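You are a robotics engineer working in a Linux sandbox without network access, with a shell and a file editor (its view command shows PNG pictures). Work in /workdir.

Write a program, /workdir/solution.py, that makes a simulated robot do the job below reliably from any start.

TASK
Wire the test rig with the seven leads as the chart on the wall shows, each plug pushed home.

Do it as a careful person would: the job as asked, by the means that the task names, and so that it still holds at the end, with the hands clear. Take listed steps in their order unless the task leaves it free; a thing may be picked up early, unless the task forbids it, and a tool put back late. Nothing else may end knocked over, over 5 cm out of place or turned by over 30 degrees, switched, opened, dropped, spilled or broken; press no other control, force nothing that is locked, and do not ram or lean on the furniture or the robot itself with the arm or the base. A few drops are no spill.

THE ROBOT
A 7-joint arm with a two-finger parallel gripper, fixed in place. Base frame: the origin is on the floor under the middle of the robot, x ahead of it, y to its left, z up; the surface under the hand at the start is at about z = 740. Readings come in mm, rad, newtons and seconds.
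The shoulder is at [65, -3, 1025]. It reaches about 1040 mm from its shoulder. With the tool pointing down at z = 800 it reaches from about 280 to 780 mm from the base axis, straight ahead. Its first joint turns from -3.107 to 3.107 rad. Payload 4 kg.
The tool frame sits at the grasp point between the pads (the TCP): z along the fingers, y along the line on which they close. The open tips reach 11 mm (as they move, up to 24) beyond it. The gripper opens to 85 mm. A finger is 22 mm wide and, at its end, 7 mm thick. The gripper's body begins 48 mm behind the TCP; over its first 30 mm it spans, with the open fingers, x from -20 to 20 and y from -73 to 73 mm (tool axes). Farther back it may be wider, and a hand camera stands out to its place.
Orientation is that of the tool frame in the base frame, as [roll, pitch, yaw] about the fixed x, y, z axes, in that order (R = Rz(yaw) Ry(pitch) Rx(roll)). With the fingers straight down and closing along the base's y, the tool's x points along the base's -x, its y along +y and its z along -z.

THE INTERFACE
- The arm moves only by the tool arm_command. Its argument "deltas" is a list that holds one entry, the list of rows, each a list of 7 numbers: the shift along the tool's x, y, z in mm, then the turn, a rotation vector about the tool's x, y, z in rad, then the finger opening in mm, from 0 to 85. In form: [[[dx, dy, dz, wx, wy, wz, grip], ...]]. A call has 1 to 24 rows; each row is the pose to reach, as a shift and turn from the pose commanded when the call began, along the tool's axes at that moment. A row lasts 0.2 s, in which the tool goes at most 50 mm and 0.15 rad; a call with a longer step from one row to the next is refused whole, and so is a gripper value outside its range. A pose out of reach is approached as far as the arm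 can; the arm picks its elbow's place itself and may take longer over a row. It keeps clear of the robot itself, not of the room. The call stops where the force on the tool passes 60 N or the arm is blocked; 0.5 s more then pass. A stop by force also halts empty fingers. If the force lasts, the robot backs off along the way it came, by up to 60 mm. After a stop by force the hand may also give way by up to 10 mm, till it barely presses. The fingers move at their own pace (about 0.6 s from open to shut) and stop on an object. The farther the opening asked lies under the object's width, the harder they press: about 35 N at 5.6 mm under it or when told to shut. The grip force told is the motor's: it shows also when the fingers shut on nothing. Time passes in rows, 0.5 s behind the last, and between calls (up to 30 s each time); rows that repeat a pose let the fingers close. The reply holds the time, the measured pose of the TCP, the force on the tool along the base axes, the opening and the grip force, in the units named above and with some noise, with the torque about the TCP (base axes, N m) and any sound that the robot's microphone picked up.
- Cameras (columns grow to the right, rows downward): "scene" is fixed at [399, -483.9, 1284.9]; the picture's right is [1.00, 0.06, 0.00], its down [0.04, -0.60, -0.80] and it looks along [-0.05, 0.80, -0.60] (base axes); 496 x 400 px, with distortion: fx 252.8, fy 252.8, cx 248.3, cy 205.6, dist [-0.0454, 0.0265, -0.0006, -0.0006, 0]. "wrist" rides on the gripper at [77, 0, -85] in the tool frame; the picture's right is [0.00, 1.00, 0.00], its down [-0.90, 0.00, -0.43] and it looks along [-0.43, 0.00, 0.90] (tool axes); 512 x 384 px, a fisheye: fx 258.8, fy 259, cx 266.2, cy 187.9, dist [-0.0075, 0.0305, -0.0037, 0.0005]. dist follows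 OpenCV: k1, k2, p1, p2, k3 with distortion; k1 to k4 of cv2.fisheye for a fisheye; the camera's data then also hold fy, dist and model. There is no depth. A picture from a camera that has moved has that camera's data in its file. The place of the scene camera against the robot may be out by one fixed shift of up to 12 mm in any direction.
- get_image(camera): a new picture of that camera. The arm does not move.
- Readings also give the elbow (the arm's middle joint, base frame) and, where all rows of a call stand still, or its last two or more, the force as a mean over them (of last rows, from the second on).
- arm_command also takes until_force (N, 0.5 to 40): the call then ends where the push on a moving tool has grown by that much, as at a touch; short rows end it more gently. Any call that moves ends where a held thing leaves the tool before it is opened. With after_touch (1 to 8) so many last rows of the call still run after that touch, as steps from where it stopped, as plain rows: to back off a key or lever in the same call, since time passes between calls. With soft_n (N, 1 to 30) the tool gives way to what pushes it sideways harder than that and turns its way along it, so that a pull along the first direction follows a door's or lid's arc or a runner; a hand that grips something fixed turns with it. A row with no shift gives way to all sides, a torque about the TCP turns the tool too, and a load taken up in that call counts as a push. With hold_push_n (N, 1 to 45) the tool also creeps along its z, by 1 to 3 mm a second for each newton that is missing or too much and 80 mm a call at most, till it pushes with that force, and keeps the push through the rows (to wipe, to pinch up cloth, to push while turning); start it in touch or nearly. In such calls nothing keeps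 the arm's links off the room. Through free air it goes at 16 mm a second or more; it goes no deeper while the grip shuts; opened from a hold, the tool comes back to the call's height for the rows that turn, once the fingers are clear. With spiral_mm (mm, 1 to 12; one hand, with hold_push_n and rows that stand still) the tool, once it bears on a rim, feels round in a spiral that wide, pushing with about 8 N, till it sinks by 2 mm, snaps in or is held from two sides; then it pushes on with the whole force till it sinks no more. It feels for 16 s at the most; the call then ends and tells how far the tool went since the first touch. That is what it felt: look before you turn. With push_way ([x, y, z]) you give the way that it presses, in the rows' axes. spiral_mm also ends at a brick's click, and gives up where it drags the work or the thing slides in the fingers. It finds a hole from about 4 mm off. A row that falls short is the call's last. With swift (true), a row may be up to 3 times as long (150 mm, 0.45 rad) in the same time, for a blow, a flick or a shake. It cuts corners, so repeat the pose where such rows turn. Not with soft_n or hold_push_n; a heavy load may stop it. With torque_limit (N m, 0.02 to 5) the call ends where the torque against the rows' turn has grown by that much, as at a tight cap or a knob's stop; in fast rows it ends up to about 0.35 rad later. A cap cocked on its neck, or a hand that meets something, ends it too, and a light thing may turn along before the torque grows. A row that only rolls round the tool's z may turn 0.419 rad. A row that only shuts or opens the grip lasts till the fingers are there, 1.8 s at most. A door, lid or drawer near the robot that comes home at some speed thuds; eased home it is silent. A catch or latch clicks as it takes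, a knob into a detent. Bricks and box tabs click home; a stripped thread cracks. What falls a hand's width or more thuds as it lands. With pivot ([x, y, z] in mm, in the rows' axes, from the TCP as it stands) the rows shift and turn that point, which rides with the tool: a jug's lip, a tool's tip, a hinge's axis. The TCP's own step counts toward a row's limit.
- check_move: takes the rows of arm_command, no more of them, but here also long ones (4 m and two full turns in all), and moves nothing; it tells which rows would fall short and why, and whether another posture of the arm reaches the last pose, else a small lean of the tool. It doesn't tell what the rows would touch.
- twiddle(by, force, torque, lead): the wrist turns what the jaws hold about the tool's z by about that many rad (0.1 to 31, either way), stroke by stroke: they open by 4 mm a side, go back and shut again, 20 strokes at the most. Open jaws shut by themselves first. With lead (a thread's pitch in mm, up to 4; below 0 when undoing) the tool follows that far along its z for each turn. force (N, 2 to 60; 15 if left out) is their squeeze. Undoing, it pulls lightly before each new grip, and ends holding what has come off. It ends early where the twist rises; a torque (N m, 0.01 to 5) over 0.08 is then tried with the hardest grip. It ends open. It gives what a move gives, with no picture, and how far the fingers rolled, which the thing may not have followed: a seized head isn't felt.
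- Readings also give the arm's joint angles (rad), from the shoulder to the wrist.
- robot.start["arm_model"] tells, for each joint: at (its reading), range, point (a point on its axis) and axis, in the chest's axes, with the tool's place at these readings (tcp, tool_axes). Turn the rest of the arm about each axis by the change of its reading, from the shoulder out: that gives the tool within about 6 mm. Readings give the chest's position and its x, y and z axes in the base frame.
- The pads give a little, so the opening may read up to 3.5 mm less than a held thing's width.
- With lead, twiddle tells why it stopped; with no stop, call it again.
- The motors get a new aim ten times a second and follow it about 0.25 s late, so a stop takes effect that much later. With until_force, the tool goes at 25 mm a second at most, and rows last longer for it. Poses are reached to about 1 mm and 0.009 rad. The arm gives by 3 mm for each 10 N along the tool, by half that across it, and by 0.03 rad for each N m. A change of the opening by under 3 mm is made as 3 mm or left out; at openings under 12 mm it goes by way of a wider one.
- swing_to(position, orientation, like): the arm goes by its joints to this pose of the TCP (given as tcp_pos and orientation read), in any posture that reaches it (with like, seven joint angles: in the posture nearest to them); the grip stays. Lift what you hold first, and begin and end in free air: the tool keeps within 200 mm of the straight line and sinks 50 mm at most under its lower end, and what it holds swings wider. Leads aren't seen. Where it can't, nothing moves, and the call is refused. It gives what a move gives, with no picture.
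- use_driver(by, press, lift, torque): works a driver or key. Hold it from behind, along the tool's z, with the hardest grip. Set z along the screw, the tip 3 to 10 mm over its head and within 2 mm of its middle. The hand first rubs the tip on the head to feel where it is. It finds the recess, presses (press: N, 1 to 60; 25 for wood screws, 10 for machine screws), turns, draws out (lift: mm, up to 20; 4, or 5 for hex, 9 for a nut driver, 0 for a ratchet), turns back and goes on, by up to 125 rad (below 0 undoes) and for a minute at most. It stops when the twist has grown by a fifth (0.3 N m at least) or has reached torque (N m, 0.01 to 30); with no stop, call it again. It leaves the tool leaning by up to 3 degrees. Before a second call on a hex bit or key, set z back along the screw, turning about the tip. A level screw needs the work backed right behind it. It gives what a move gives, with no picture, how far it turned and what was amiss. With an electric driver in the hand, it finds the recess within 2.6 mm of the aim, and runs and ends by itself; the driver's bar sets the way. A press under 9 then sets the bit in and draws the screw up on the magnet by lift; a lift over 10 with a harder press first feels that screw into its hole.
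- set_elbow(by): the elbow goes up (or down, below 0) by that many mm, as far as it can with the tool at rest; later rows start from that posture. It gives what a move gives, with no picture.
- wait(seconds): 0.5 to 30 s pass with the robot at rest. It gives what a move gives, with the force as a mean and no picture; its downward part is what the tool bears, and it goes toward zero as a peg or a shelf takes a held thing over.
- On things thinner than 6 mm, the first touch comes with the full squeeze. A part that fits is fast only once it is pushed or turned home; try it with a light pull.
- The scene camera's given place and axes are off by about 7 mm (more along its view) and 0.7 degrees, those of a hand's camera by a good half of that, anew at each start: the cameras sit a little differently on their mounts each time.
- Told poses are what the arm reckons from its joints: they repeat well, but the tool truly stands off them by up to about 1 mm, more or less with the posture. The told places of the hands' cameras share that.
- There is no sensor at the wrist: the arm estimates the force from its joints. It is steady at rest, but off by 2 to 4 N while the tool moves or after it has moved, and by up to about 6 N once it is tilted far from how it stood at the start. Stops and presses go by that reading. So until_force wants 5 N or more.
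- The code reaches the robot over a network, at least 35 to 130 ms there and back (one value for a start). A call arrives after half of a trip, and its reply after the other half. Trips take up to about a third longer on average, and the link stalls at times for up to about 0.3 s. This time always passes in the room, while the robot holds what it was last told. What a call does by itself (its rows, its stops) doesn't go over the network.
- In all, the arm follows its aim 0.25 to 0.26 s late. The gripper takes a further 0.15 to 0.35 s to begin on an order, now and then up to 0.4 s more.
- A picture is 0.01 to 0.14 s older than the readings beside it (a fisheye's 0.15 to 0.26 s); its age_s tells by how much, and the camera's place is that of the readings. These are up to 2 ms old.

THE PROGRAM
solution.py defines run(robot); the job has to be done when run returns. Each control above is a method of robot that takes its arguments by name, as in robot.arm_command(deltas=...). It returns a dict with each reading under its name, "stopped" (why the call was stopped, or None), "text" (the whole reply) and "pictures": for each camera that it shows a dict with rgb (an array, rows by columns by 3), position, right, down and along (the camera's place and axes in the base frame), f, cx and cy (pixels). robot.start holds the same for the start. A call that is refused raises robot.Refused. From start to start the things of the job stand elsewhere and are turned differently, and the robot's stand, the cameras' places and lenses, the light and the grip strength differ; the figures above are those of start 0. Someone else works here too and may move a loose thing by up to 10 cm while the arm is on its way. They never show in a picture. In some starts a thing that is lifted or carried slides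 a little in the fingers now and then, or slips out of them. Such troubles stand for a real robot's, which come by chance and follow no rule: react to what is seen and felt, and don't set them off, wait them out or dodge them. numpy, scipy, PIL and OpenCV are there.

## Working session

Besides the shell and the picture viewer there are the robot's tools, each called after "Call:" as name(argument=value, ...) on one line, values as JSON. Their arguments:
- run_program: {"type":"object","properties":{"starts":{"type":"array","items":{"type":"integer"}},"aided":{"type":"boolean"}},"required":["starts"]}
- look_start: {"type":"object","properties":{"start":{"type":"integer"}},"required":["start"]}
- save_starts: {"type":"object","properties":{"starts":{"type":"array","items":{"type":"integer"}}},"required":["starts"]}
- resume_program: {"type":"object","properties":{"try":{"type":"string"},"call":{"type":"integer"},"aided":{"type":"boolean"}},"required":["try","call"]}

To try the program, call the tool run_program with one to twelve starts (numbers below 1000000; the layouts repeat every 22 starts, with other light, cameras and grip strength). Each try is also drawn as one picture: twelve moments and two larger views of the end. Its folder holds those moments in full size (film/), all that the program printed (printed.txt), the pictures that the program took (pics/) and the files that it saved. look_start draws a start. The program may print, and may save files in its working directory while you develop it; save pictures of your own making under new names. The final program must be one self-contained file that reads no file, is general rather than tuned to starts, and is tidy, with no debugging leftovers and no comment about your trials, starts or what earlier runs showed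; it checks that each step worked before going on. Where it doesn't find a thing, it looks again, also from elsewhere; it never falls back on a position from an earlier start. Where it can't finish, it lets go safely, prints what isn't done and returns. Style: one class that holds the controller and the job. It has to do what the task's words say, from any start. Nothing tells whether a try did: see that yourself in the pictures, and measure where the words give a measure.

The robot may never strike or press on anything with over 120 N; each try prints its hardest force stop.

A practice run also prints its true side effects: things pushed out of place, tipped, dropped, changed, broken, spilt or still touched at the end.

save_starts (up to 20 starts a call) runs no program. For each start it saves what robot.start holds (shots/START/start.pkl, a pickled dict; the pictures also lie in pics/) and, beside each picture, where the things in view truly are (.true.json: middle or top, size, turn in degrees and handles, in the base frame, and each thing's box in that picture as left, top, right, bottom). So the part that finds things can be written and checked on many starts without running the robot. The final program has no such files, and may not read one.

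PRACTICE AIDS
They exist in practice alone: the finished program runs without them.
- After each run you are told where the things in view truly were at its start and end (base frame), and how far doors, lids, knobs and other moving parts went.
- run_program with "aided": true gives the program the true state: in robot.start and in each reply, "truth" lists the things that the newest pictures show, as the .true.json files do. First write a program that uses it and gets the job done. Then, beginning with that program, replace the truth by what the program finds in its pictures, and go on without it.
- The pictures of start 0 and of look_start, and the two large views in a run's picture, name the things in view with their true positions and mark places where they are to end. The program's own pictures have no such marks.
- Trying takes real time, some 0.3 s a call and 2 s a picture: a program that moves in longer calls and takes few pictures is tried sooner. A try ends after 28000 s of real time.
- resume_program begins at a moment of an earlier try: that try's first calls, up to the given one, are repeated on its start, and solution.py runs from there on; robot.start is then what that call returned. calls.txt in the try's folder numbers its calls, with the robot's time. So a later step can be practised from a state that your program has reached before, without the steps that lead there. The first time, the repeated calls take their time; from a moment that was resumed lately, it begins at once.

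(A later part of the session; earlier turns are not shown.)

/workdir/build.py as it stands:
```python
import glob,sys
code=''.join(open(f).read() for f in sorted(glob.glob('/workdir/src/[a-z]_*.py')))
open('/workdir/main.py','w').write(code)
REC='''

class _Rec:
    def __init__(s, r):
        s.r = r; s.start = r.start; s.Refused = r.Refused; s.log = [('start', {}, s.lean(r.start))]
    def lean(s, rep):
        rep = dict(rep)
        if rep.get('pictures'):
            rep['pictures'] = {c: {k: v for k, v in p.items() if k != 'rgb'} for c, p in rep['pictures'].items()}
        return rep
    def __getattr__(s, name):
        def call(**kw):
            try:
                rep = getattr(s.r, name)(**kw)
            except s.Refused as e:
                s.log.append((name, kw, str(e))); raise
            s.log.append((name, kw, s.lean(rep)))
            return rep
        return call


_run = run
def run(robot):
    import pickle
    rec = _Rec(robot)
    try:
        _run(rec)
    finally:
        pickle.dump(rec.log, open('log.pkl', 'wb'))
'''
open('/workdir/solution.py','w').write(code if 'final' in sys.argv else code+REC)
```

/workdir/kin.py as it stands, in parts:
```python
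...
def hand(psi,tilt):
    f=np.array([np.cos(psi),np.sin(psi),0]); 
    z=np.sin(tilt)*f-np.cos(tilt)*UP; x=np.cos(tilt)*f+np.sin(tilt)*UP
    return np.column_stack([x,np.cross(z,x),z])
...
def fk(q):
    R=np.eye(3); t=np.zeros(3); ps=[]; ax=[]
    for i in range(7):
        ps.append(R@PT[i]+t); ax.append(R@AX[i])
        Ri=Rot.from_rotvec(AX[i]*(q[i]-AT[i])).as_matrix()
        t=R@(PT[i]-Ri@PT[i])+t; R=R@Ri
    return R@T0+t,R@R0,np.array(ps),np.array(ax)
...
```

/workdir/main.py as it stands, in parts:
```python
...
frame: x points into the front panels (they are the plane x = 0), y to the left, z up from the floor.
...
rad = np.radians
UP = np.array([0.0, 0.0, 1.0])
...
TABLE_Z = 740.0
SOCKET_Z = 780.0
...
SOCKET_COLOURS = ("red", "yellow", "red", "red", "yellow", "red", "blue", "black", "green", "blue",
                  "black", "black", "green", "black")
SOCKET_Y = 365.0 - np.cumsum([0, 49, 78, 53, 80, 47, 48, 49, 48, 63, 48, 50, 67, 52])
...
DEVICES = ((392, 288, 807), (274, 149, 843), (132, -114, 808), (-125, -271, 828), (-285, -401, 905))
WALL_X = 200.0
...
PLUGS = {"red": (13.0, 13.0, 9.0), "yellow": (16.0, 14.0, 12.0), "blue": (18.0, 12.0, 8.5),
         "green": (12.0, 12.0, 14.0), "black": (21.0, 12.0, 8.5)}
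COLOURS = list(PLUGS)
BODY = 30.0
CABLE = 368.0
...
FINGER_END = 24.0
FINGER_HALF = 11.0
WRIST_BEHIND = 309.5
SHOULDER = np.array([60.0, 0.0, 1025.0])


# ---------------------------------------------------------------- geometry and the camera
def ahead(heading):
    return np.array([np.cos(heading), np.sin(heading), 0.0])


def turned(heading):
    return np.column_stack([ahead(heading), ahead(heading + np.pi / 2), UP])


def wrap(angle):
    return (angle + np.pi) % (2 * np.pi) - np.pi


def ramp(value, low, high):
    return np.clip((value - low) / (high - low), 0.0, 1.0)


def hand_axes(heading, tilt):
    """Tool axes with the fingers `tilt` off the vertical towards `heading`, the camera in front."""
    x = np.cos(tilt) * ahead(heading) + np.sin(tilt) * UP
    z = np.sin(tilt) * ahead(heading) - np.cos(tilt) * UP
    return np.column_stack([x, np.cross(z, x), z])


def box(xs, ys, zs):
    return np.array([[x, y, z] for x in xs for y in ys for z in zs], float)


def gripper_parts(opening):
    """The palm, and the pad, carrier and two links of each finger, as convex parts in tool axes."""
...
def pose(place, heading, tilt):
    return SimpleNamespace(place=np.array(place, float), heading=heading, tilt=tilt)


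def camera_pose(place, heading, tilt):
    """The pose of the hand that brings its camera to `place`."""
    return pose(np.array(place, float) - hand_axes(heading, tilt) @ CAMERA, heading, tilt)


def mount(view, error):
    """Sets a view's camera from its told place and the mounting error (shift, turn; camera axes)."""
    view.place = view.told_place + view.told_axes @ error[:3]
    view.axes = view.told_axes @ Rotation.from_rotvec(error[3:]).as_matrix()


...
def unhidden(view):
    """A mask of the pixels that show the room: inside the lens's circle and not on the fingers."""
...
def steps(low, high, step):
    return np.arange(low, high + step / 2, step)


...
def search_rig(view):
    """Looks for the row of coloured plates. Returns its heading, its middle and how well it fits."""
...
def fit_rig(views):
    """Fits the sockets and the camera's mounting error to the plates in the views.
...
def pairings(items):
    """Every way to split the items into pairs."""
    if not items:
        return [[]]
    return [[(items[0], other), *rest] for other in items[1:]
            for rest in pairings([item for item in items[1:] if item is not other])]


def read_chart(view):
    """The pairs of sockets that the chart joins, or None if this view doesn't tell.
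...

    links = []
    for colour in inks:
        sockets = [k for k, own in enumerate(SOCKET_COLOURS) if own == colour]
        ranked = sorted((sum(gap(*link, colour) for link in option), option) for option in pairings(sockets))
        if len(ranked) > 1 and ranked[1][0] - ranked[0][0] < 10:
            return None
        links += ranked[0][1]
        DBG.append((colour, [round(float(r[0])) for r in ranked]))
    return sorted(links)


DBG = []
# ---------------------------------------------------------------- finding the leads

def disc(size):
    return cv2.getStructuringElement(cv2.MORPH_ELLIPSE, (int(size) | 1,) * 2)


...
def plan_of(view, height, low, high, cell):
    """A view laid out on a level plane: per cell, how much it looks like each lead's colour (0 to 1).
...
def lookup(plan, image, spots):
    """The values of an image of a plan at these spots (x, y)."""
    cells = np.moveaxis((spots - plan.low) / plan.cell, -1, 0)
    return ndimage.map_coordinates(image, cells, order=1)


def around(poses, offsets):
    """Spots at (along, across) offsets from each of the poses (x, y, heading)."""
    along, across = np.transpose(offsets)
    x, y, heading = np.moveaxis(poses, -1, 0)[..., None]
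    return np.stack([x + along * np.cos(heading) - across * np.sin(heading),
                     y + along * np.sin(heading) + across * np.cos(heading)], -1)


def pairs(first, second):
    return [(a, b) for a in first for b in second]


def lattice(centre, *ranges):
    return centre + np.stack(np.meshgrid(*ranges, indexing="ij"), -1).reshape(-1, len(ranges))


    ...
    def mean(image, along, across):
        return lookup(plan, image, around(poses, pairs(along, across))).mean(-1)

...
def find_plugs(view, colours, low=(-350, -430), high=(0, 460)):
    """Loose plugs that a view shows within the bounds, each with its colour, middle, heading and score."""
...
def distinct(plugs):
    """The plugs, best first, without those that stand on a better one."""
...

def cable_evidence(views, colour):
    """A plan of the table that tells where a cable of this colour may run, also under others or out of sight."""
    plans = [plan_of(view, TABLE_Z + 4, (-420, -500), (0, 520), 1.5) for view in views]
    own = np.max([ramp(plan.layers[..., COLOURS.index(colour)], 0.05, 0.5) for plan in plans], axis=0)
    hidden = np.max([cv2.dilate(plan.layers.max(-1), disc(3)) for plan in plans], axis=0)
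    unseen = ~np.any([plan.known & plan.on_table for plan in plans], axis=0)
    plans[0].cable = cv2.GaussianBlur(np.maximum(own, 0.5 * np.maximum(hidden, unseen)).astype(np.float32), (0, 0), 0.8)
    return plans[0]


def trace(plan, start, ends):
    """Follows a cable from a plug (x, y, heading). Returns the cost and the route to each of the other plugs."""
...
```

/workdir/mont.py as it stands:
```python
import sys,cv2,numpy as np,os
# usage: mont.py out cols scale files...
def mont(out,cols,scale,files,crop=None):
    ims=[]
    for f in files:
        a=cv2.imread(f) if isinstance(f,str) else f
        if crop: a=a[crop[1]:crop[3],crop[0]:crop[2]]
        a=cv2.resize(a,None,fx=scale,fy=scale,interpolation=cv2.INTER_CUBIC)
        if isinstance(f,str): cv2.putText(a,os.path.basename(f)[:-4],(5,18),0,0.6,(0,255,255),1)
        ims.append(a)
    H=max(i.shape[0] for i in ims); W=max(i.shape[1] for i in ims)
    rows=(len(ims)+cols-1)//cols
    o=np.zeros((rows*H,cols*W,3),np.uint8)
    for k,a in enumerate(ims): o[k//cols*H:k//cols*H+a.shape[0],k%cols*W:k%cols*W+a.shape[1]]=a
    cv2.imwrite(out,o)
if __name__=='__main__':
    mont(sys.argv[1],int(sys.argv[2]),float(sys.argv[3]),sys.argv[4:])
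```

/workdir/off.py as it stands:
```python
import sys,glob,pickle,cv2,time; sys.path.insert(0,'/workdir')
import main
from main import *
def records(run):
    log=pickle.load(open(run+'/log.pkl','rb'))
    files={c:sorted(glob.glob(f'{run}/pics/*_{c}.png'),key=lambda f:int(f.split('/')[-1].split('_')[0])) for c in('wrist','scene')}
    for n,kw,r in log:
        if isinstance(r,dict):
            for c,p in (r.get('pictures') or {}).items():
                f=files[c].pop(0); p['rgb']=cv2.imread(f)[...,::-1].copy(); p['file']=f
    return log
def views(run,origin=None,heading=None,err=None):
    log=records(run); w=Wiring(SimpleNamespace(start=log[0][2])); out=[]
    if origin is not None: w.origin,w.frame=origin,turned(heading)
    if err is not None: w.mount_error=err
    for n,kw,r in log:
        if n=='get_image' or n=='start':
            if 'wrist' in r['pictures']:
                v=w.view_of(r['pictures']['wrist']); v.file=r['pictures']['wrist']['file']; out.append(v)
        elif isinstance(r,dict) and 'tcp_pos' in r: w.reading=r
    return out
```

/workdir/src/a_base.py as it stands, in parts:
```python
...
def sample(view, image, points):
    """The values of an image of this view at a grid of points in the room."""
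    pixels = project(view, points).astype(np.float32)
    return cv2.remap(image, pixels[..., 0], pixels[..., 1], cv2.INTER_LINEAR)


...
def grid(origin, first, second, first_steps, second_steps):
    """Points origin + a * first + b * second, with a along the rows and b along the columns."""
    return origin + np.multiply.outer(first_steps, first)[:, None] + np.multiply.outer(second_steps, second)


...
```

```bash
cd /workdir && python3 - <<'E'
s=open('src/c_chart.py').read()
s=s.replace('''        DBG.append((colour, [round(float(r[0])) for r in ranked]))
''','').replace('DBG = []\n','')
open('src/c_chart.py','w').write(s)
s=open('src/a_base.py').read()
s=s.replace('''SHOULDER = np.array([60.0, 0.0, 1025.0])
''','''SHOULDER = np.array([60.0, 0.0, 1025.0])
UPPER_ARM, FOREARM = 420.0, 315.0
''')
s=s.replace('''def camera_pose(''','''def between(start, end, step):
    """Poses along the straight way from one pose to another, at most a step apart, without the first."""
    shift, turn, nod = end.place - start.place, end.heading - start.heading, end.tilt - start.tilt
    count = int(max(1, np.ceil(np.linalg.norm(shift) / step), np.ceil(np.hypot(turn, nod) / 0.12)))
    return [pose(start.place + share * shift, start.heading + share * turn, start.tilt + share * nod)
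            for share in np.arange(1, count + 1) / count]


def shifted(start, shift):
    return pose(start.place + shift, start.heading, start.tilt)


def drawn_back(start, distance):
    """The pose that lies this far back along the fingers."""
    return shifted(start, -distance * hand_axes(start.heading, start.tilt)[:, 2])


def clearance(target, opening):
    """How far the hand with its cameras stays from the devices and the wall."""
    housings = [np.vstack([box((96,), (-22, 22), (-76,)), box((58,), (-22, 22), (-94,)), box((107,), (-22, 22), (-99, -117))]),
                box((-58, 78), (-48, 48), (-150, -190)), box((-58,), (-22, 22), (-75, -125))]
    points = np.vstack([(part[:, None] + part).reshape(-1, 3) / 2 for part in gripper_parts(opening) + housings])
    points = target.place + points @ hand_axes(target.heading, target.tilt).T
    gaps = [np.linalg.norm(points - np.clip(points, (0, right, 0), (WALL_X, left, top)), axis=1).min()
            for left, right, top in DEVICES]
    return min(*gaps, WALL_X - points[:, 0].max())


def posture(place, axes):
    """Joint angles that bring the tool to a pose in the base frame with the elbow up."""
    wrist = place - WRIST_BEHIND * axes[:, 2] - SHOULDER
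    reach = np.linalg.norm(wrist)
    turn = np.arctan2(wrist[1], wrist[0])
    lean = np.arccos(wrist[2] / reach) - np.arccos(np.clip((UPPER_ARM ** 2 + reach ** 2 - FOREARM ** 2) / (2 * UPPER_ARM * reach), -1, 1))
    bend = np.arccos(np.clip((reach ** 2 - UPPER_ARM ** 2 - FOREARM ** 2) / (2 * UPPER_ARM * FOREARM), -1, 1))
    roll, pitch, spin = (Rotation.from_euler("ZY", [turn, lean + bend]).inv() * Rotation.from_matrix(axes * [-1, -1, 1])).as_euler("ZYZ")
    return np.array([turn, lean, 0.0, bend, -roll, pitch, -spin])


def camera_pose(''')
open('src/a_base.py','w').write(s)
s=open('src/d_plugs.py').read()
s=s.replace('''def cable_evidence''','''def refine(plug):
    """Fits the edges of the plug's body in its view, which should be from close above."""
    width, height, _ = PLUGS[plug.colour]
    plan = plan_of(plug.view, TABLE_Z + height - 2, plug.spot - 45, plug.spot + 45, 0.6)
    own = plan.layers[..., COLOURS.index(plug.colour)]

    def rim(out):
        corners = np.array([-1, 1]) * (width / 2 - 2)
        return pairs(steps(-12, 12, 2), np.array([-1, 1]) * (width / 2 + out)) + 3 * pairs(np.array([-1, 1]) * (BODY / 2 + out), corners)

    best = np.array([*plug.spot, plug.heading])
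    for shifts, turns in ((steps(-4, 4, 0.8), rad(steps(-9, 9, 3))), (steps(-0.8, 0.8, 0.2), rad(steps(-2, 2, 1)))):
        poses = lattice(best, shifts, shifts, turns)
        contrast = sum(np.sign(-out) * lookup(plan, own, around(poses, rim(out))).mean(-1) for out in (-2, -0.5, 1, 2.5))
        best = poses[contrast.argmax()]
    plug.spot, plug.heading = best[:2], best[2]


def cable_evidence''')
open('src/d_plugs.py','w').write(s)
E
cat > src/e_plan.py <<'E'
# ---------------------------------------------------------------- planning

def where(plug):
    return np.array([*plug.spot, plug.heading])


def grip_pose(plug, tilt, grip):
    """The hand's pose for a grip: its fingertips' front corners lie `grip.back` behind the body's front."""
    corner = np.append(around(where(plug), [(BODY / 2 - grip.back, grip.aside)])[0], TABLE_Z + grip.height + 2 * FINGER_HALF * np.sin(tilt))
    return pose(corner - hand_axes(plug.heading, tilt) @ [FINGER_HALF, 0, FINGER_END], plug.heading, tilt)


def choose_grip(plug):
    """The grip whose fingers keep best clear of other plugs and of cables that lie across this one."""
    width, _, tip = PLUGS[plug.colour]
    plan = plan_of(plug.view, TABLE_Z + 8, plug.spot - 60, plug.spot + 60, 1.0)
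    along, across = steps(-40, 40, 1), steps(-35, 35, 1)
    spots = around(where(plug), pairs(along, across)).reshape(len(along), len(across), 2)
    layers = np.stack([lookup(plan, layer, spots) for layer in np.moveaxis(plan.layers, -1, 0)], -1)
    s, t = np.meshgrid(along, abs(across), indexing="ij")
    body = (abs(s) < BODY / 2 + 3) & (t < width / 2 + 4)
    itself = body | ((s < 0) & (t < 7)) | ((s > 0) & (s < BODY / 2 + tip + 3) & (t < width / 2 + 1))
    foreign = np.delete(layers, COLOURS.index(plug.colour), -1)
    across_it = np.where((abs(s) < BODY / 2) & (t < width / 2 - 3), foreign.max(-1), 0)
    others = np.where(itself, 0, layers.max(-1))
    bulky = cv2.dilate(cv2.erode(others, disc(9)), disc(9))
    grips = []
    for back, margin, aside in [(b, m, a) for b in (4, 9, 14) for m in (14, 9, 5) for a in steps(-m / 2 + 2.5, m / 2 - 2.5, 2.25)]:
        span = (s < BODY / 2 - back + 2) & (s > BODY / 2 - back - 26)
        fingers = span & (abs(across - aside) < width / 2 + margin / 2 + 9)
        blocked = (bulky[fingers].sum() + 4 * across_it[span].sum()) / 60
        cost = blocked + others[fingers].sum() / 600 + 0.01 * (back - 4) + 0.01 * (14 - margin) + 0.01 * abs(aside)
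        grips.append(SimpleNamespace(back=back, aside=aside, height=5.5, opening=width + margin, blocked=blocked, cost=cost))
    return min(grips, key=lambda grip: grip.cost)


def hanging_route(socket, other):
    """Roughly where the lead between two sockets will come to lie, from the first to the second."""
    first, second = SOCKET_Y[socket], SOCKET_Y[other]
    depth = 0.5 * np.sqrt(CABLE ** 2 - (first - second) ** 2)
    share = steps(0, 1, 0.025)
    loop = np.column_stack([-41 - 3.8 * depth * share * (1 - share), first + (second - first) * share ** 2 * (3 - 2 * share)])
    return np.vstack([[-15, first], loop, [-15, second]])


def in_the_way(plug, route):
    """How likely a cable on this route is to cover the plug (0 to 1)."""
    return float(ramp(np.linalg.norm(route - plug.spot, axis=1).min(), 45, 12))


E
cat > src/z_ctrl.py <<'E'
class Wiring:
    """The controller and the job."""

    def __init__(self, robot):
        self.robot = robot
        self.reading = robot.start
        self.origin, self.frame = np.zeros(3), np.eye(3)
        self.mount_error = np.zeros(6)
        self.opening = 85.0
        self.heard = ""
        self.at = None
        self.aim_place, self.aim_axes = self.measured()
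        self.sockets, self.links = None, []
        self.seated = set()
        self.held = None
        self.failures = np.zeros(len(SOCKET_Y))

    # ------------------------------------------------------------ moving and looking

    def measured(self):
        """Place and axes of the tool in the working frame."""
        axes = Rotation.from_euler("xyz", self.reading["orientation"]).as_matrix()
        return (np.array(self.reading["tcp_pos"]) - self.origin) @ self.frame, self.frame.T @ axes

    def force(self):
        return np.array(self.reading.get("mean force", self.reading["contact_force"])) @ self.frame

    def set_frame(self, origin, heading):
        """Moves the working frame to this origin and heading, both given in the present one."""
        axes = turned(heading)
        self.origin, self.frame = self.origin + self.frame @ origin, self.frame @ axes
        self.aim_place, self.aim_axes = (self.aim_place - origin) @ axes, axes.T @ self.aim_axes
        self.at = pose(self.aim_place, wrap(self.at.heading - heading), self.at.tilt)

    def in_base(self, target):
        return self.origin + self.frame @ target.place, self.frame @ hand_axes(target.heading, target.tilt)

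    def possible(self, target, opening):
        """Whether the arm reaches the pose with room for the hand."""
        place, axes = self.in_base(target)
        reach = np.linalg.norm(place - WRIST_BEHIND * axes[:, 2] - SHOULDER)
        return 255 < reach < 715 and clearance(target, opening) > 2.5

    def swing(self, target):
        """Goes by the joints to a pose in free air, with the elbow up and the wrist untwisted."""
        place, axes = self.in_base(target)
        self.reading = self.robot.swing_to(position=place.tolist(), like=posture(place, axes).tolist(),
                                           orientation=Rotation.from_matrix(axes).as_euler("xyz").tolist())
        self.at, self.aim_place, self.aim_axes = target, target.place, hand_axes(target.heading, target.tilt)

    def move(self, *targets, opening=None, step=48.0, rest=0, **options):
        """Goes through the poses in straight lines. Returns False if it was stopped or fell short."""
        self.opening = self.opening if opening is None else float(opening)
        path = [point for start, end in zip((self.at, *targets), targets) for point in between(start, end, step)]
        path += [path[-1]] * rest
        for first in range(0, len(path), 24):
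            part = path[first:first + 24]
            rows = [[*(point.place - self.aim_place) @ self.aim_axes,
                     *Rotation.from_matrix(self.aim_axes.T @ hand_axes(point.heading, point.tilt)).as_rotvec(),
                     self.opening] for point in part]
            self.reading = self.robot.arm_command(deltas=[np.array(rows).tolist()], **options)
            self.heard += "".join(line for line in self.reading["text"].split("\n") if line.startswith("heard"))
            if self.reading["stopped"] or "out of reach" in self.reading["text"]:
                self.resync(part[len(part) // 2].heading)
                self.say("halted", self.at.place.round(), self.reading["stopped"], [l for l in self.reading["text"].split("\n") if "reach" in l])
                return False
            self.at = part[-1]
            self.aim_place, self.aim_axes = self.at.place, hand_axes(self.at.heading, self.at.tilt)
        return True

    def resync(self, near_heading):
        """Takes the measured pose for the commanded one, as the robot does after a stop."""
        self.aim_place, self.aim_axes = self.measured()
        heading = np.arctan2(self.aim_axes[0, 1], -self.aim_axes[1, 1])
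        self.at = pose(self.aim_place, near_heading + wrap(heading - near_heading), np.arctan2(self.aim_axes[2, 0], -self.aim_axes[2, 2]))

    def travel(self, target, opening=None, **options):
        """Goes to a pose through free air, by a way that keeps the hand off the devices."""
        widest = max(self.opening, opening or 0)
        back = [[shifted(end, [min(0, x - end.place[0]), 0, 0]) for end in (self.at, target)] for x in (-110, -170)]
        over = [shifted(end, max(0, 960 - end.place[2]) * UP) for end in (self.at, target)]
        for route in ([], *back, over):
            points = [point for start, end in zip((self.at, *route), (*route, target)) for point in between(start, end, 20)]
            gaps = [clearance(point, widest) for point in (self.at, *points)]
            if min(gaps) >= min(12, gaps[0] - 0.5, gaps[-1] - 0.5):
                break
        if not self.move(*route, target, opening=opening, **options):
            raise RuntimeError("the arm could not go where it should")

    def view_of(self, picture):
        left, _, right = np.linalg.svd(np.column_stack([picture["right"], picture["down"], picture["along"]]))
        tcp, tool = self.measured()
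        view = SimpleNamespace(
            rgb=picture["rgb"], focal=np.array([picture["f"], picture["fy"]]), dist=list(picture["dist"]),
            centre=np.array([picture["cx"], picture["cy"]]), tcp=tcp, tool=tool, opening=self.reading["width"],
            told_place=(np.array(picture["position"]) - self.origin) @ self.frame, told_axes=self.frame.T @ left @ right)
        mount(view, self.mount_error)
        view.clear = unhidden(view)
        return view

    def look(self, target=None, opening=None):
        """Goes to the pose, if any, comes to rest and takes a picture with the hand's camera."""
        if target:
            self.travel(target, opening, rest=2)
        return self.view_of(self.robot.get_image(camera="wrist")["pictures"]["wrist"])

    def overlook(self, y, x=-150.0):
        """Takes a picture from high above the table, and there brings the arm back into its usual posture."""
        target = camera_pose([x, y, 1085], 0, rad(20))
        self.travel(target, rest=2)
        if abs(self.reading["joint angles"] - posture(*self.in_base(target))).max() > 0.6:
            self.swing(target)
        return self.look()

    def say(self, *words):
        print(f"{self.reading['time']:.0f}", *words)

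    # ------------------------------------------------------------ getting to know the rig

    def find_rig(self):
        """Finds the rig, measures its sockets and calibrates the hand's camera on them."""
        middle = search_rig(self.view_of(self.reading["pictures"]["wrist"]))[1]
        towards = np.arctan2(middle[1], middle[0])
        for azimuth in (towards, towards + 0.4, towards - 0.4, 0.0, 0.8, -0.8, 1.6, -1.6):
            self.origin, self.frame = np.zeros(3), np.eye(3)
            self.swing(camera_pose(430 * ahead(azimuth) + 1110 * UP, azimuth, rad(25)))
            heading, middle, score = search_rig(self.look())
            if score < 3:
                continue
            self.set_frame(middle - SOCKET_Z * UP, heading)
            views = []
            for y in (290, 100, -100, -290):
                views.append(self.overlook(y))
                views += [self.look(camera_pose([0, y, 965] - 125 * ahead(yaw), yaw, rad(30))) for yaw in rad([28, -28])]
            rig = fit_rig(views)
            self.say("rig", rig.mount_error[:3].round(1), rig.seen, round(rig.misfit, 2))
            if (rig.seen > 1).sum() >= 11 and rig.misfit < 0.5:
                self.set_frame(rig.origin, rig.heading)
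                self.mount_error, self.sockets = rig.mount_error, rig.sockets
                return
            self.overlook(0)
        raise RuntimeError("the rig was not found")

    def find_links(self):
        """Reads from the chart which sockets belong together."""
        self.overlook(0)
        for x, y, z in ((-30, 0, 1150), (-10, 60, 1180), (-10, -60, 1180), (10, 0, 1150)):
            self.links = read_chart(self.look(camera_pose([x, y, z], 0, rad(68))))
            if self.links:
                return
        raise RuntimeError("the chart could not be read")

    # ------------------------------------------------------------ choosing what to do next

    def partner(self, socket):
        return next(sum(link) - socket for link in self.links if socket in link)

    def open_sockets(self, colour):
        return [k for k, own in enumerate(SOCKET_COLOURS) if own == colour and k not in self.seated]

    def survey(self):
        """Looks over the table. Returns the views and the loose plugs."""
        side = 1 if self.at.place[1] > 0 else -1
        self.move(self.at, opening=0)
        views = [self.overlook(side * y) for y in (190, -190)]
        colours = [colour for colour in COLOURS if self.open_sockets(colour)]
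        found = distinct([plug for view in views for plug in find_plugs(view, colours)])
        plugs = [plug for colour in colours for plug in [p for p in found if p.colour == colour][:len(self.open_sockets(colour))]]
        self.say("survey", [(p.colour[:3], *p.spot.round().astype(int).tolist(), round(np.degrees(p.heading)), round(float(p.score), 1)) for p in plugs])
        return views, plugs

    def assign(self, views, plugs, colour):
        """Which loose plug of this colour may go next into which socket."""
        plugs = sorted((plug for plug in plugs if plug.colour == colour), key=lambda plug: -plug.spot[1])
        free = self.open_sockets(colour)
        if len(plugs) < len(free):
            return []
        begun = [k for k in free if self.partner(k) in self.seated]
        leads = [plugs]
        if len(plugs) > 2:
            plan = cable_evidence(views, colour)
            ends = [where(plug) for plug in plugs] + [np.array([-15, SOCKET_Y[self.partner(k)], 0]) for k in begun]
            costs = np.array([[cost for cost, _ in trace(plan, end, ends)] for end in ends])
            costs = np.minimum(costs, costs.T)
            for (i, first), (j, second) in combinations(enumerate(plugs), 2):
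                costs[i, j] += 4 * abs(wrap(first.heading - second.heading)) + 0.02 * np.linalg.norm(first.spot - second.spot)
            costs[:len(plugs), len(plugs):] += 0.02 * 100
            ranked = sorted((sum(costs[pair] for pair in option), option) for option in pairings(list(range(len(ends)))))
            self.say("pairs", colour, [(round(c), o) for c, o in ranked])
            if begun:
                return [(plugs[i], begun[j - len(plugs)]) for i, j in ranked[0][1] if i < len(plugs) <= j]
            leads = sorted(([plugs[i], plugs[j]] for i, j in ranked[0][1]), key=lambda lead: -lead[0].spot[1] - lead[1].spot[1])
        if begun:
            return list(zip(plugs, begun))
        moves = []
        for (first, second), link in zip(leads, [link for link in self.links if link[0] in free]):
            left = ahead(first.heading + np.pi / 2) + ahead(second.heading + np.pi / 2)
            moves += zip((first, second) if (first.spot - second.spot) @ left[:2] > 0 else (second, first), link)
        return moves

    def next_move(self):
        """The plug and socket to do next: easy to grip, and not burying other plugs under its cable."""
        views, plugs = self.survey()
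        routes = {k: hanging_route(k, self.partner(k)) for k in range(len(SOCKET_Y)) if k not in self.seated}
        ranked = []
        for colour in COLOURS:
            for plug, socket in self.assign(views, plugs, colour):
                route = routes[socket] if self.partner(socket) in self.seated else routes[socket][:18]
                buries = sum(in_the_way(other, route) for other in plugs if other.colour != colour)
                exposed = max([in_the_way(plug, route) for k, route in routes.items() if SOCKET_COLOURS[k] != colour], default=0)
                grip = choose_grip(plug)
                ranked.append((min(grip.cost, 3) + buries - 0.6 * exposed + self.failures[socket], plug, socket, grip.cost, buries, exposed))
        if not ranked:
            raise RuntimeError("no loose plug is to be seen")
        ranked.sort(key=lambda entry: entry[0])
        self.say("choices", [(e[2], *[round(float(x), 1) for x in e[3:]]) for e in ranked])
        return ranked[0][1:3]

    # ------------------------------------------------------------ handling a plug

    def holding(self, front, heading):
        """The hand's pose that brings the middle of the held plug's front to this place."""
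        return pose(front - hand_axes(heading, self.held.tilt) @ self.held.front, heading, self.held.tilt)

    def held_front(self):
        place, axes = self.measured()
        return place + axes @ self.held.front

    def close_look(self, plug, tilt):
        """Hovers over the plug and measures it anew. Returns None if it isn't there any more."""
        view = self.look(drawn_back(grip_pose(plug, tilt, USUAL_GRIP), 70), PLUGS[plug.colour][0] + 14)
        near = [other for other in find_plugs(view, [plug.colour], plug.spot - 25, plug.spot + 25)
                if np.linalg.norm(other.spot - plug.spot) < 15 and abs(wrap(other.heading - plug.heading)) < 0.5]
        if not near:
            return None
        refine(near[0])
        near[0].heading = plug.heading + wrap(near[0].heading - plug.heading)
        return near[0]

    def pick(self, plug, tilt, grip):
        """Grips the plug and lifts it. Returns False, with the hand empty and clear, if that fails."""
        width, height, _ = PLUGS[plug.colour]
        target = grip_pose(plug, tilt, grip)
        self.move(drawn_back(target, 16), opening=grip.opening, step=20)
        self.move(target, until_force=10)
        if np.linalg.norm(self.measured()[0] - target.place) < 3:
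            self.move(self.at, opening=0, rest=3)
            place, axes = self.measured()
            front = np.append(around(where(plug), [(BODY / 2, 0)])[0], TABLE_Z + height / 2)
            self.held = SimpleNamespace(colour=plug.colour, tilt=tilt, front=(front - place) @ axes * [1, 0, 1])
            self.say("gripped", self.reading["width"], self.reading["finger_force"], self.held.front.round(1))
            self.look()
            if abs(self.reading["width"] - width) < 1.5:
                self.move(shifted(self.at, [-8, 0, 55]), step=20)
                return True
        self.let_go(grip.opening)
        return False

    def let_go(self, opening):
        self.move(self.at, opening=opening, rest=3)
        self.held = None
        self.move(drawn_back(self.at, 55), step=30)

    def set_down(self, spot, heading):
        """Lays the held plug on the table with its middle at this spot."""
        width, height, _ = PLUGS[self.held.colour]
        target = self.holding(np.append(spot, TABLE_Z + height / 2 + 0.5) + BODY / 2 * ahead(heading), heading)
        self.travel(shifted(target, 55 * UP), step=25)
        self.move(shifted(target, 14 * UP), step=20)
        self.move(target, until_force=6)
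        self.let_go(width + 10)

    def push(self, socket, offset):
        """Pushes the held plug at the socket. Returns whether it snapped home."""
        tip = PLUGS[self.held.colour][2]
        mouth = self.sockets[socket] + [-tip, *offset]
        self.move(self.holding(mouth - [5, 0, 0], 0), step=8, rest=2)
        mouth = mouth + np.clip(mouth - self.held_front(), -1.5, 1.5) * [0, 1, 1]
        idle, self.heard = self.force(), ""
        for travel in np.arange(8, 60, 5):
            going = self.move(self.holding(mouth + [travel, 0, 0], 0), step=4, rest=2)
            depth, load = self.held_front()[0] - mouth[0], idle[0] - self.force()[0]
            self.say("  push", travel, round(depth, 1), (idle - self.force()).round(), self.reading["width"], self.heard)
            if "snap" in self.heard:
                self.move(self.holding(mouth + [min(depth, tip), 0, 0], 0), step=8)
                return True
            if not going or load > 50 or (depth < 2 and load > 8) or depth > tip + 5:
                break
        self.move(self.holding(mouth - [5, 0, 0], 0), step=8)
        return False

    def plug_in(self, socket):
        """Carries the held plug to its socket and pushes it home. Returns whether that worked."""
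        width, _, tip = PLUGS[self.held.colour]
        self.travel(self.holding(self.sockets[socket] + [-tip - 25, 0, 16], 0), step=25, rest=2)
        self.look()
        for offset in ((0, 0), (0, -2.5), (0, 2.5), (2.5, 0), (-2.5, 0), (0, -5)):
            if self.reading["width"] < width - 2:
                self.say("lost the plug")
                self.let_go(width + 10)
                return False
            if self.push(socket, offset):
                self.let_go(width + 10)
                return True
        self.set_down(np.array([-110, SOCKET_Y[socket]]), 0)
        return False

    def tilt_for(self, plug, socket):
        """The least tilt of the hand that allows both to grip the plug and to push it home, or None."""
        opening = PLUGS[plug.colour][0] + 14
        seated = SimpleNamespace(spot=np.array([-BODY / 2, SOCKET_Y[socket]]), heading=0.0)
        for tilt in rad([15, 25, 35, 45]):
            grip = grip_pose(plug, tilt, USUAL_GRIP)
            home = shifted(grip_pose(seated, tilt, USUAL_GRIP), (SOCKET_Z - TABLE_Z - 6) * UP)
            poses = (grip, drawn_back(grip, 70), shifted(grip, 55 * UP), home, drawn_back(home, 55), shifted(home, [-40, 0, 16]))
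            if all(self.possible(target, opening) for target in poses):
                return tilt
        return None

    def serve(self, plug, socket):
        """Brings one plug to its socket. Returns whether it is home."""
        tilt = self.tilt_for(plug, socket)
        aside = tilt is None
        tilt = rad(15) if aside else tilt
        self.say("== socket", socket, plug.colour, "tilt", round(np.degrees(tilt)), aside)
        plug = self.close_look(plug, tilt)
        if plug is None:
            self.say("not there")
            return False
        grip = choose_grip(plug)
        grip.height = 1.5 if tilt > rad(30) else grip.height
        self.say("plug", plug.spot.round(1), round(np.degrees(plug.heading)), {k: round(float(v), 2) for k, v in vars(grip).items()})
        if not self.pick(plug, tilt, grip):
            return False
        if aside:
            self.set_down(np.array([-100, SOCKET_Y[socket]]), 0)
            return False
        return self.plug_in(socket)

    def work(self):
        self.find_rig()
        self.find_links()
        for _ in range(22):
            if len(self.seated) == len(SOCKET_Y):
                break
            plug, socket = self.next_move()
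            if self.serve(plug, socket):
                self.seated.add(socket)
            else:
                self.failures[socket] += 0.5
        self.survey()
        print("seated", sorted(self.seated))


USUAL_GRIP = SimpleNamespace(back=4, aside=0, height=5.5)


def run(robot):
    Wiring(robot).work()
E
python3 build.py; python3 - <<'E'
import pickle
log=pickle.load(open('/workdir/runs/008_start4/log.pkl','rb'))
print([r.keys() for n,k,r in log if n=='arm_command'][0])
import sys; sys.path.insert(0,'/workdir')
from main import *
import kin
for h,t in [(0,0.3),(0.5,0.6),(-1,0.1)]:
    R=hand_axes(h,t); q=posture(np.array([450,100,980.]),R); p,R2,_,_=kin.fk(q); print(q.round(2),p.round(),abs(R-R2).max().round(3))
for k in range(14):
    s=SimpleNamespace(spot=np.array([-15,SOCKET_Y[k]]),heading=0.)
    print(k,[round(clearance(shifted(grip_pose(s,t,USUAL_GRIP),34*UP),35),1) for t in rad([0,15,25,35,45])])
E
```

```text
dict_keys(['stopped', 'text', 'time', 'tcp_pos', 'orientation', 'contact_force', 'mean force', 'torque', 'width', 'finger_force', 'joint angles', 'elbow', "joints allow a turn about the tool's z of", 'chest position', 'chest axes', 'pictures'])
[ 0.32  0.11  0.    2.01  0.14  0.73 -0.41] [449. 101. 981.] 0.0
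[ 0.07  0.    0.    2.29 -0.71  0.37  1.04] [449. 101. 981.] 0.0
[ 0.33  0.27  0.    1.77  0.11  1.08 -1.38] [449. 101. 981.] 0.0
0 [np.float64(4.0), np.float64(4.4), np.float64(4.6), np.float64(4.8), np.float64(5.0)]
1 [np.float64(1.0), np.float64(4.4), np.float64(4.6), np.float64(4.8), np.float64(5.0)]
2 [np.float64(0.0), np.float64(4.4), np.float64(4.6), np.float64(4.8), np.float64(5.0)]
3 [np.float64(0.0), np.float64(4.4), np.float64(4.6), np.float64(4.8), np.float64(5.0)]
4 [np.float64(1.0), np.float64(4.4), np.float64(4.6), np.float64(4.8), np.float64(5.0)]
5 [np.float64(4.0), np.float64(4.4), np.float64(4.6), np.float64(4.8), np.float64(5.0)]
6 [np.float64(4.0), np.float64(4.4), np.float64(4.6), np.float64(4.8), np.float64(5.0)]
7 [np.float64(4.0), np.float64(4.4), np.float64(4.6), np.float64(4.8), np.float64(5.0)]
8 [np.float64(1.8), np.float64(4.4), np.float64(4.6), np.float64(4.8), np.float64(5.0)]
9 [np.float64(0.0), np.float64(4.4), np.float64(4.6), np.float64(4.8), np.float64(5.0)]
10 [np.float64(0.0), np.float64(4.4), np.float64(4.6), np.float64(4.8), np.float64(5.0)]
11 [np.float64(0.0), np.float64(4.4), np.float64(4.6), np.float64(4.8), np.float64(5.0)]
12 [np.float64(0.0), np.float64(0.0), np.float64(4.6), np.float64(4.8), np.float64(5.0)]
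13 [np.float64(0.0), np.float64(0.0), np.float64(4.6), np.float64(4.8), np.float64(5.0)]
```

```bash
cd /workdir && python3 - <<'E'
s=open('src/a_base.py').read()
i=s.index('def clearance'); j=s.index('def posture')
s=s[:i]+'''def clearance(target, opening):
    """How far the hand stays from the devices and the wall, less a margin for its cameras."""
    housings = [np.vstack([box((96,), (-22, 22), (-76,)), box((58,), (-22, 22), (-94,)), box((107,), (-22, 22), (-99, -117))]),
                box((-58, 78), (-48, 48), (-150, -190)), box((-58,), (-22, 22), (-75, -125))]
    least = np.inf
    for parts, margin in ((gripper_parts(opening), 0.0), (housings, 10.0)):
        points = np.vstack([(part[:, None] + part).reshape(-1, 3) / 2 for part in parts])
        points = target.place + points @ hand_axes(target.heading, target.tilt).T
        gaps = [np.linalg.norm(points - np.clip(points, (0, right, 0), (WALL_X, left, top)), axis=1).min()
                for left, right, top in DEVICES]
        least = min(least, min(*gaps, WALL_X - points[:, 0].max()) - margin)
    return least


'''+s[j:]
open('src/a_base.py','w').write(s)
s=open('src/e_plan.py').read()
s=s.replace('''    corner = np.append(around(where(plug), [(BODY / 2 - grip.back, grip.aside)])[0], TABLE_Z + grip.height + 2 * FINGER_HALF * np.sin(tilt))
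''','''    lowest = TABLE_Z + np.interp(tilt, rad([25, 35]), [5.5, 2.0])
    corner = np.append(around(where(plug), [(BODY / 2 - grip.back, grip.aside)])[0], lowest + 2 * FINGER_HALF * np.sin(tilt))
''').replace(' height=5.5,','')
open('src/e_plan.py','w').write(s)
s=open('src/z_ctrl.py').read()
s=s.replace("        grip.height = 1.5 if tilt > rad(30) else grip.height\n","").replace(', height=5.5)',')')
open('src/z_ctrl.py','w').write(s)
E
python3 build.py; cat > t15.py <<'E'
from off import *
from mont import mont
ims=[]
for run in ('runs/008_start0','runs/009_start16'):
  o,h,err,S=pickle.load(open(run+'/rig.pkl','rb')); V=views(run,o,h,err)
  for v in (V[3],V[4],V[2]):
    P=grid(np.zeros(3),UP,ahead(np.pi/2),steps(930,735,-1),steps(450,-450,-1))
    a=sample(v,v.rgb,P)[...,::-1].copy()
    for l,r,t in DEVICES: cv2.rectangle(a,(450-l,930-t),(450-r,190),(0,255,255),1)
    ims.append(a)
mont('v/a.png',2,1,ims)
for k in range(10,14):
    s=SimpleNamespace(spot=np.array([-15,SOCKET_Y[k]]),heading=0.)
    print(k,[round(float(clearance(shifted(grip_pose(s,t,USUAL_GRIP),34*UP),35)),1) for t in rad([0,15,25,35,45])])
E
python3 t15.py
```

```text
10 [0.0, 4.4, 4.6, 4.8, 5.0]
11 [0.0, 4.4, 4.6, 4.8, 5.0]
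12 [-10.0, -10.0, 0.4, 4.3, 5.0]
13 [-10.0, -10.0, 0.4, 4.3, 5.0]
```

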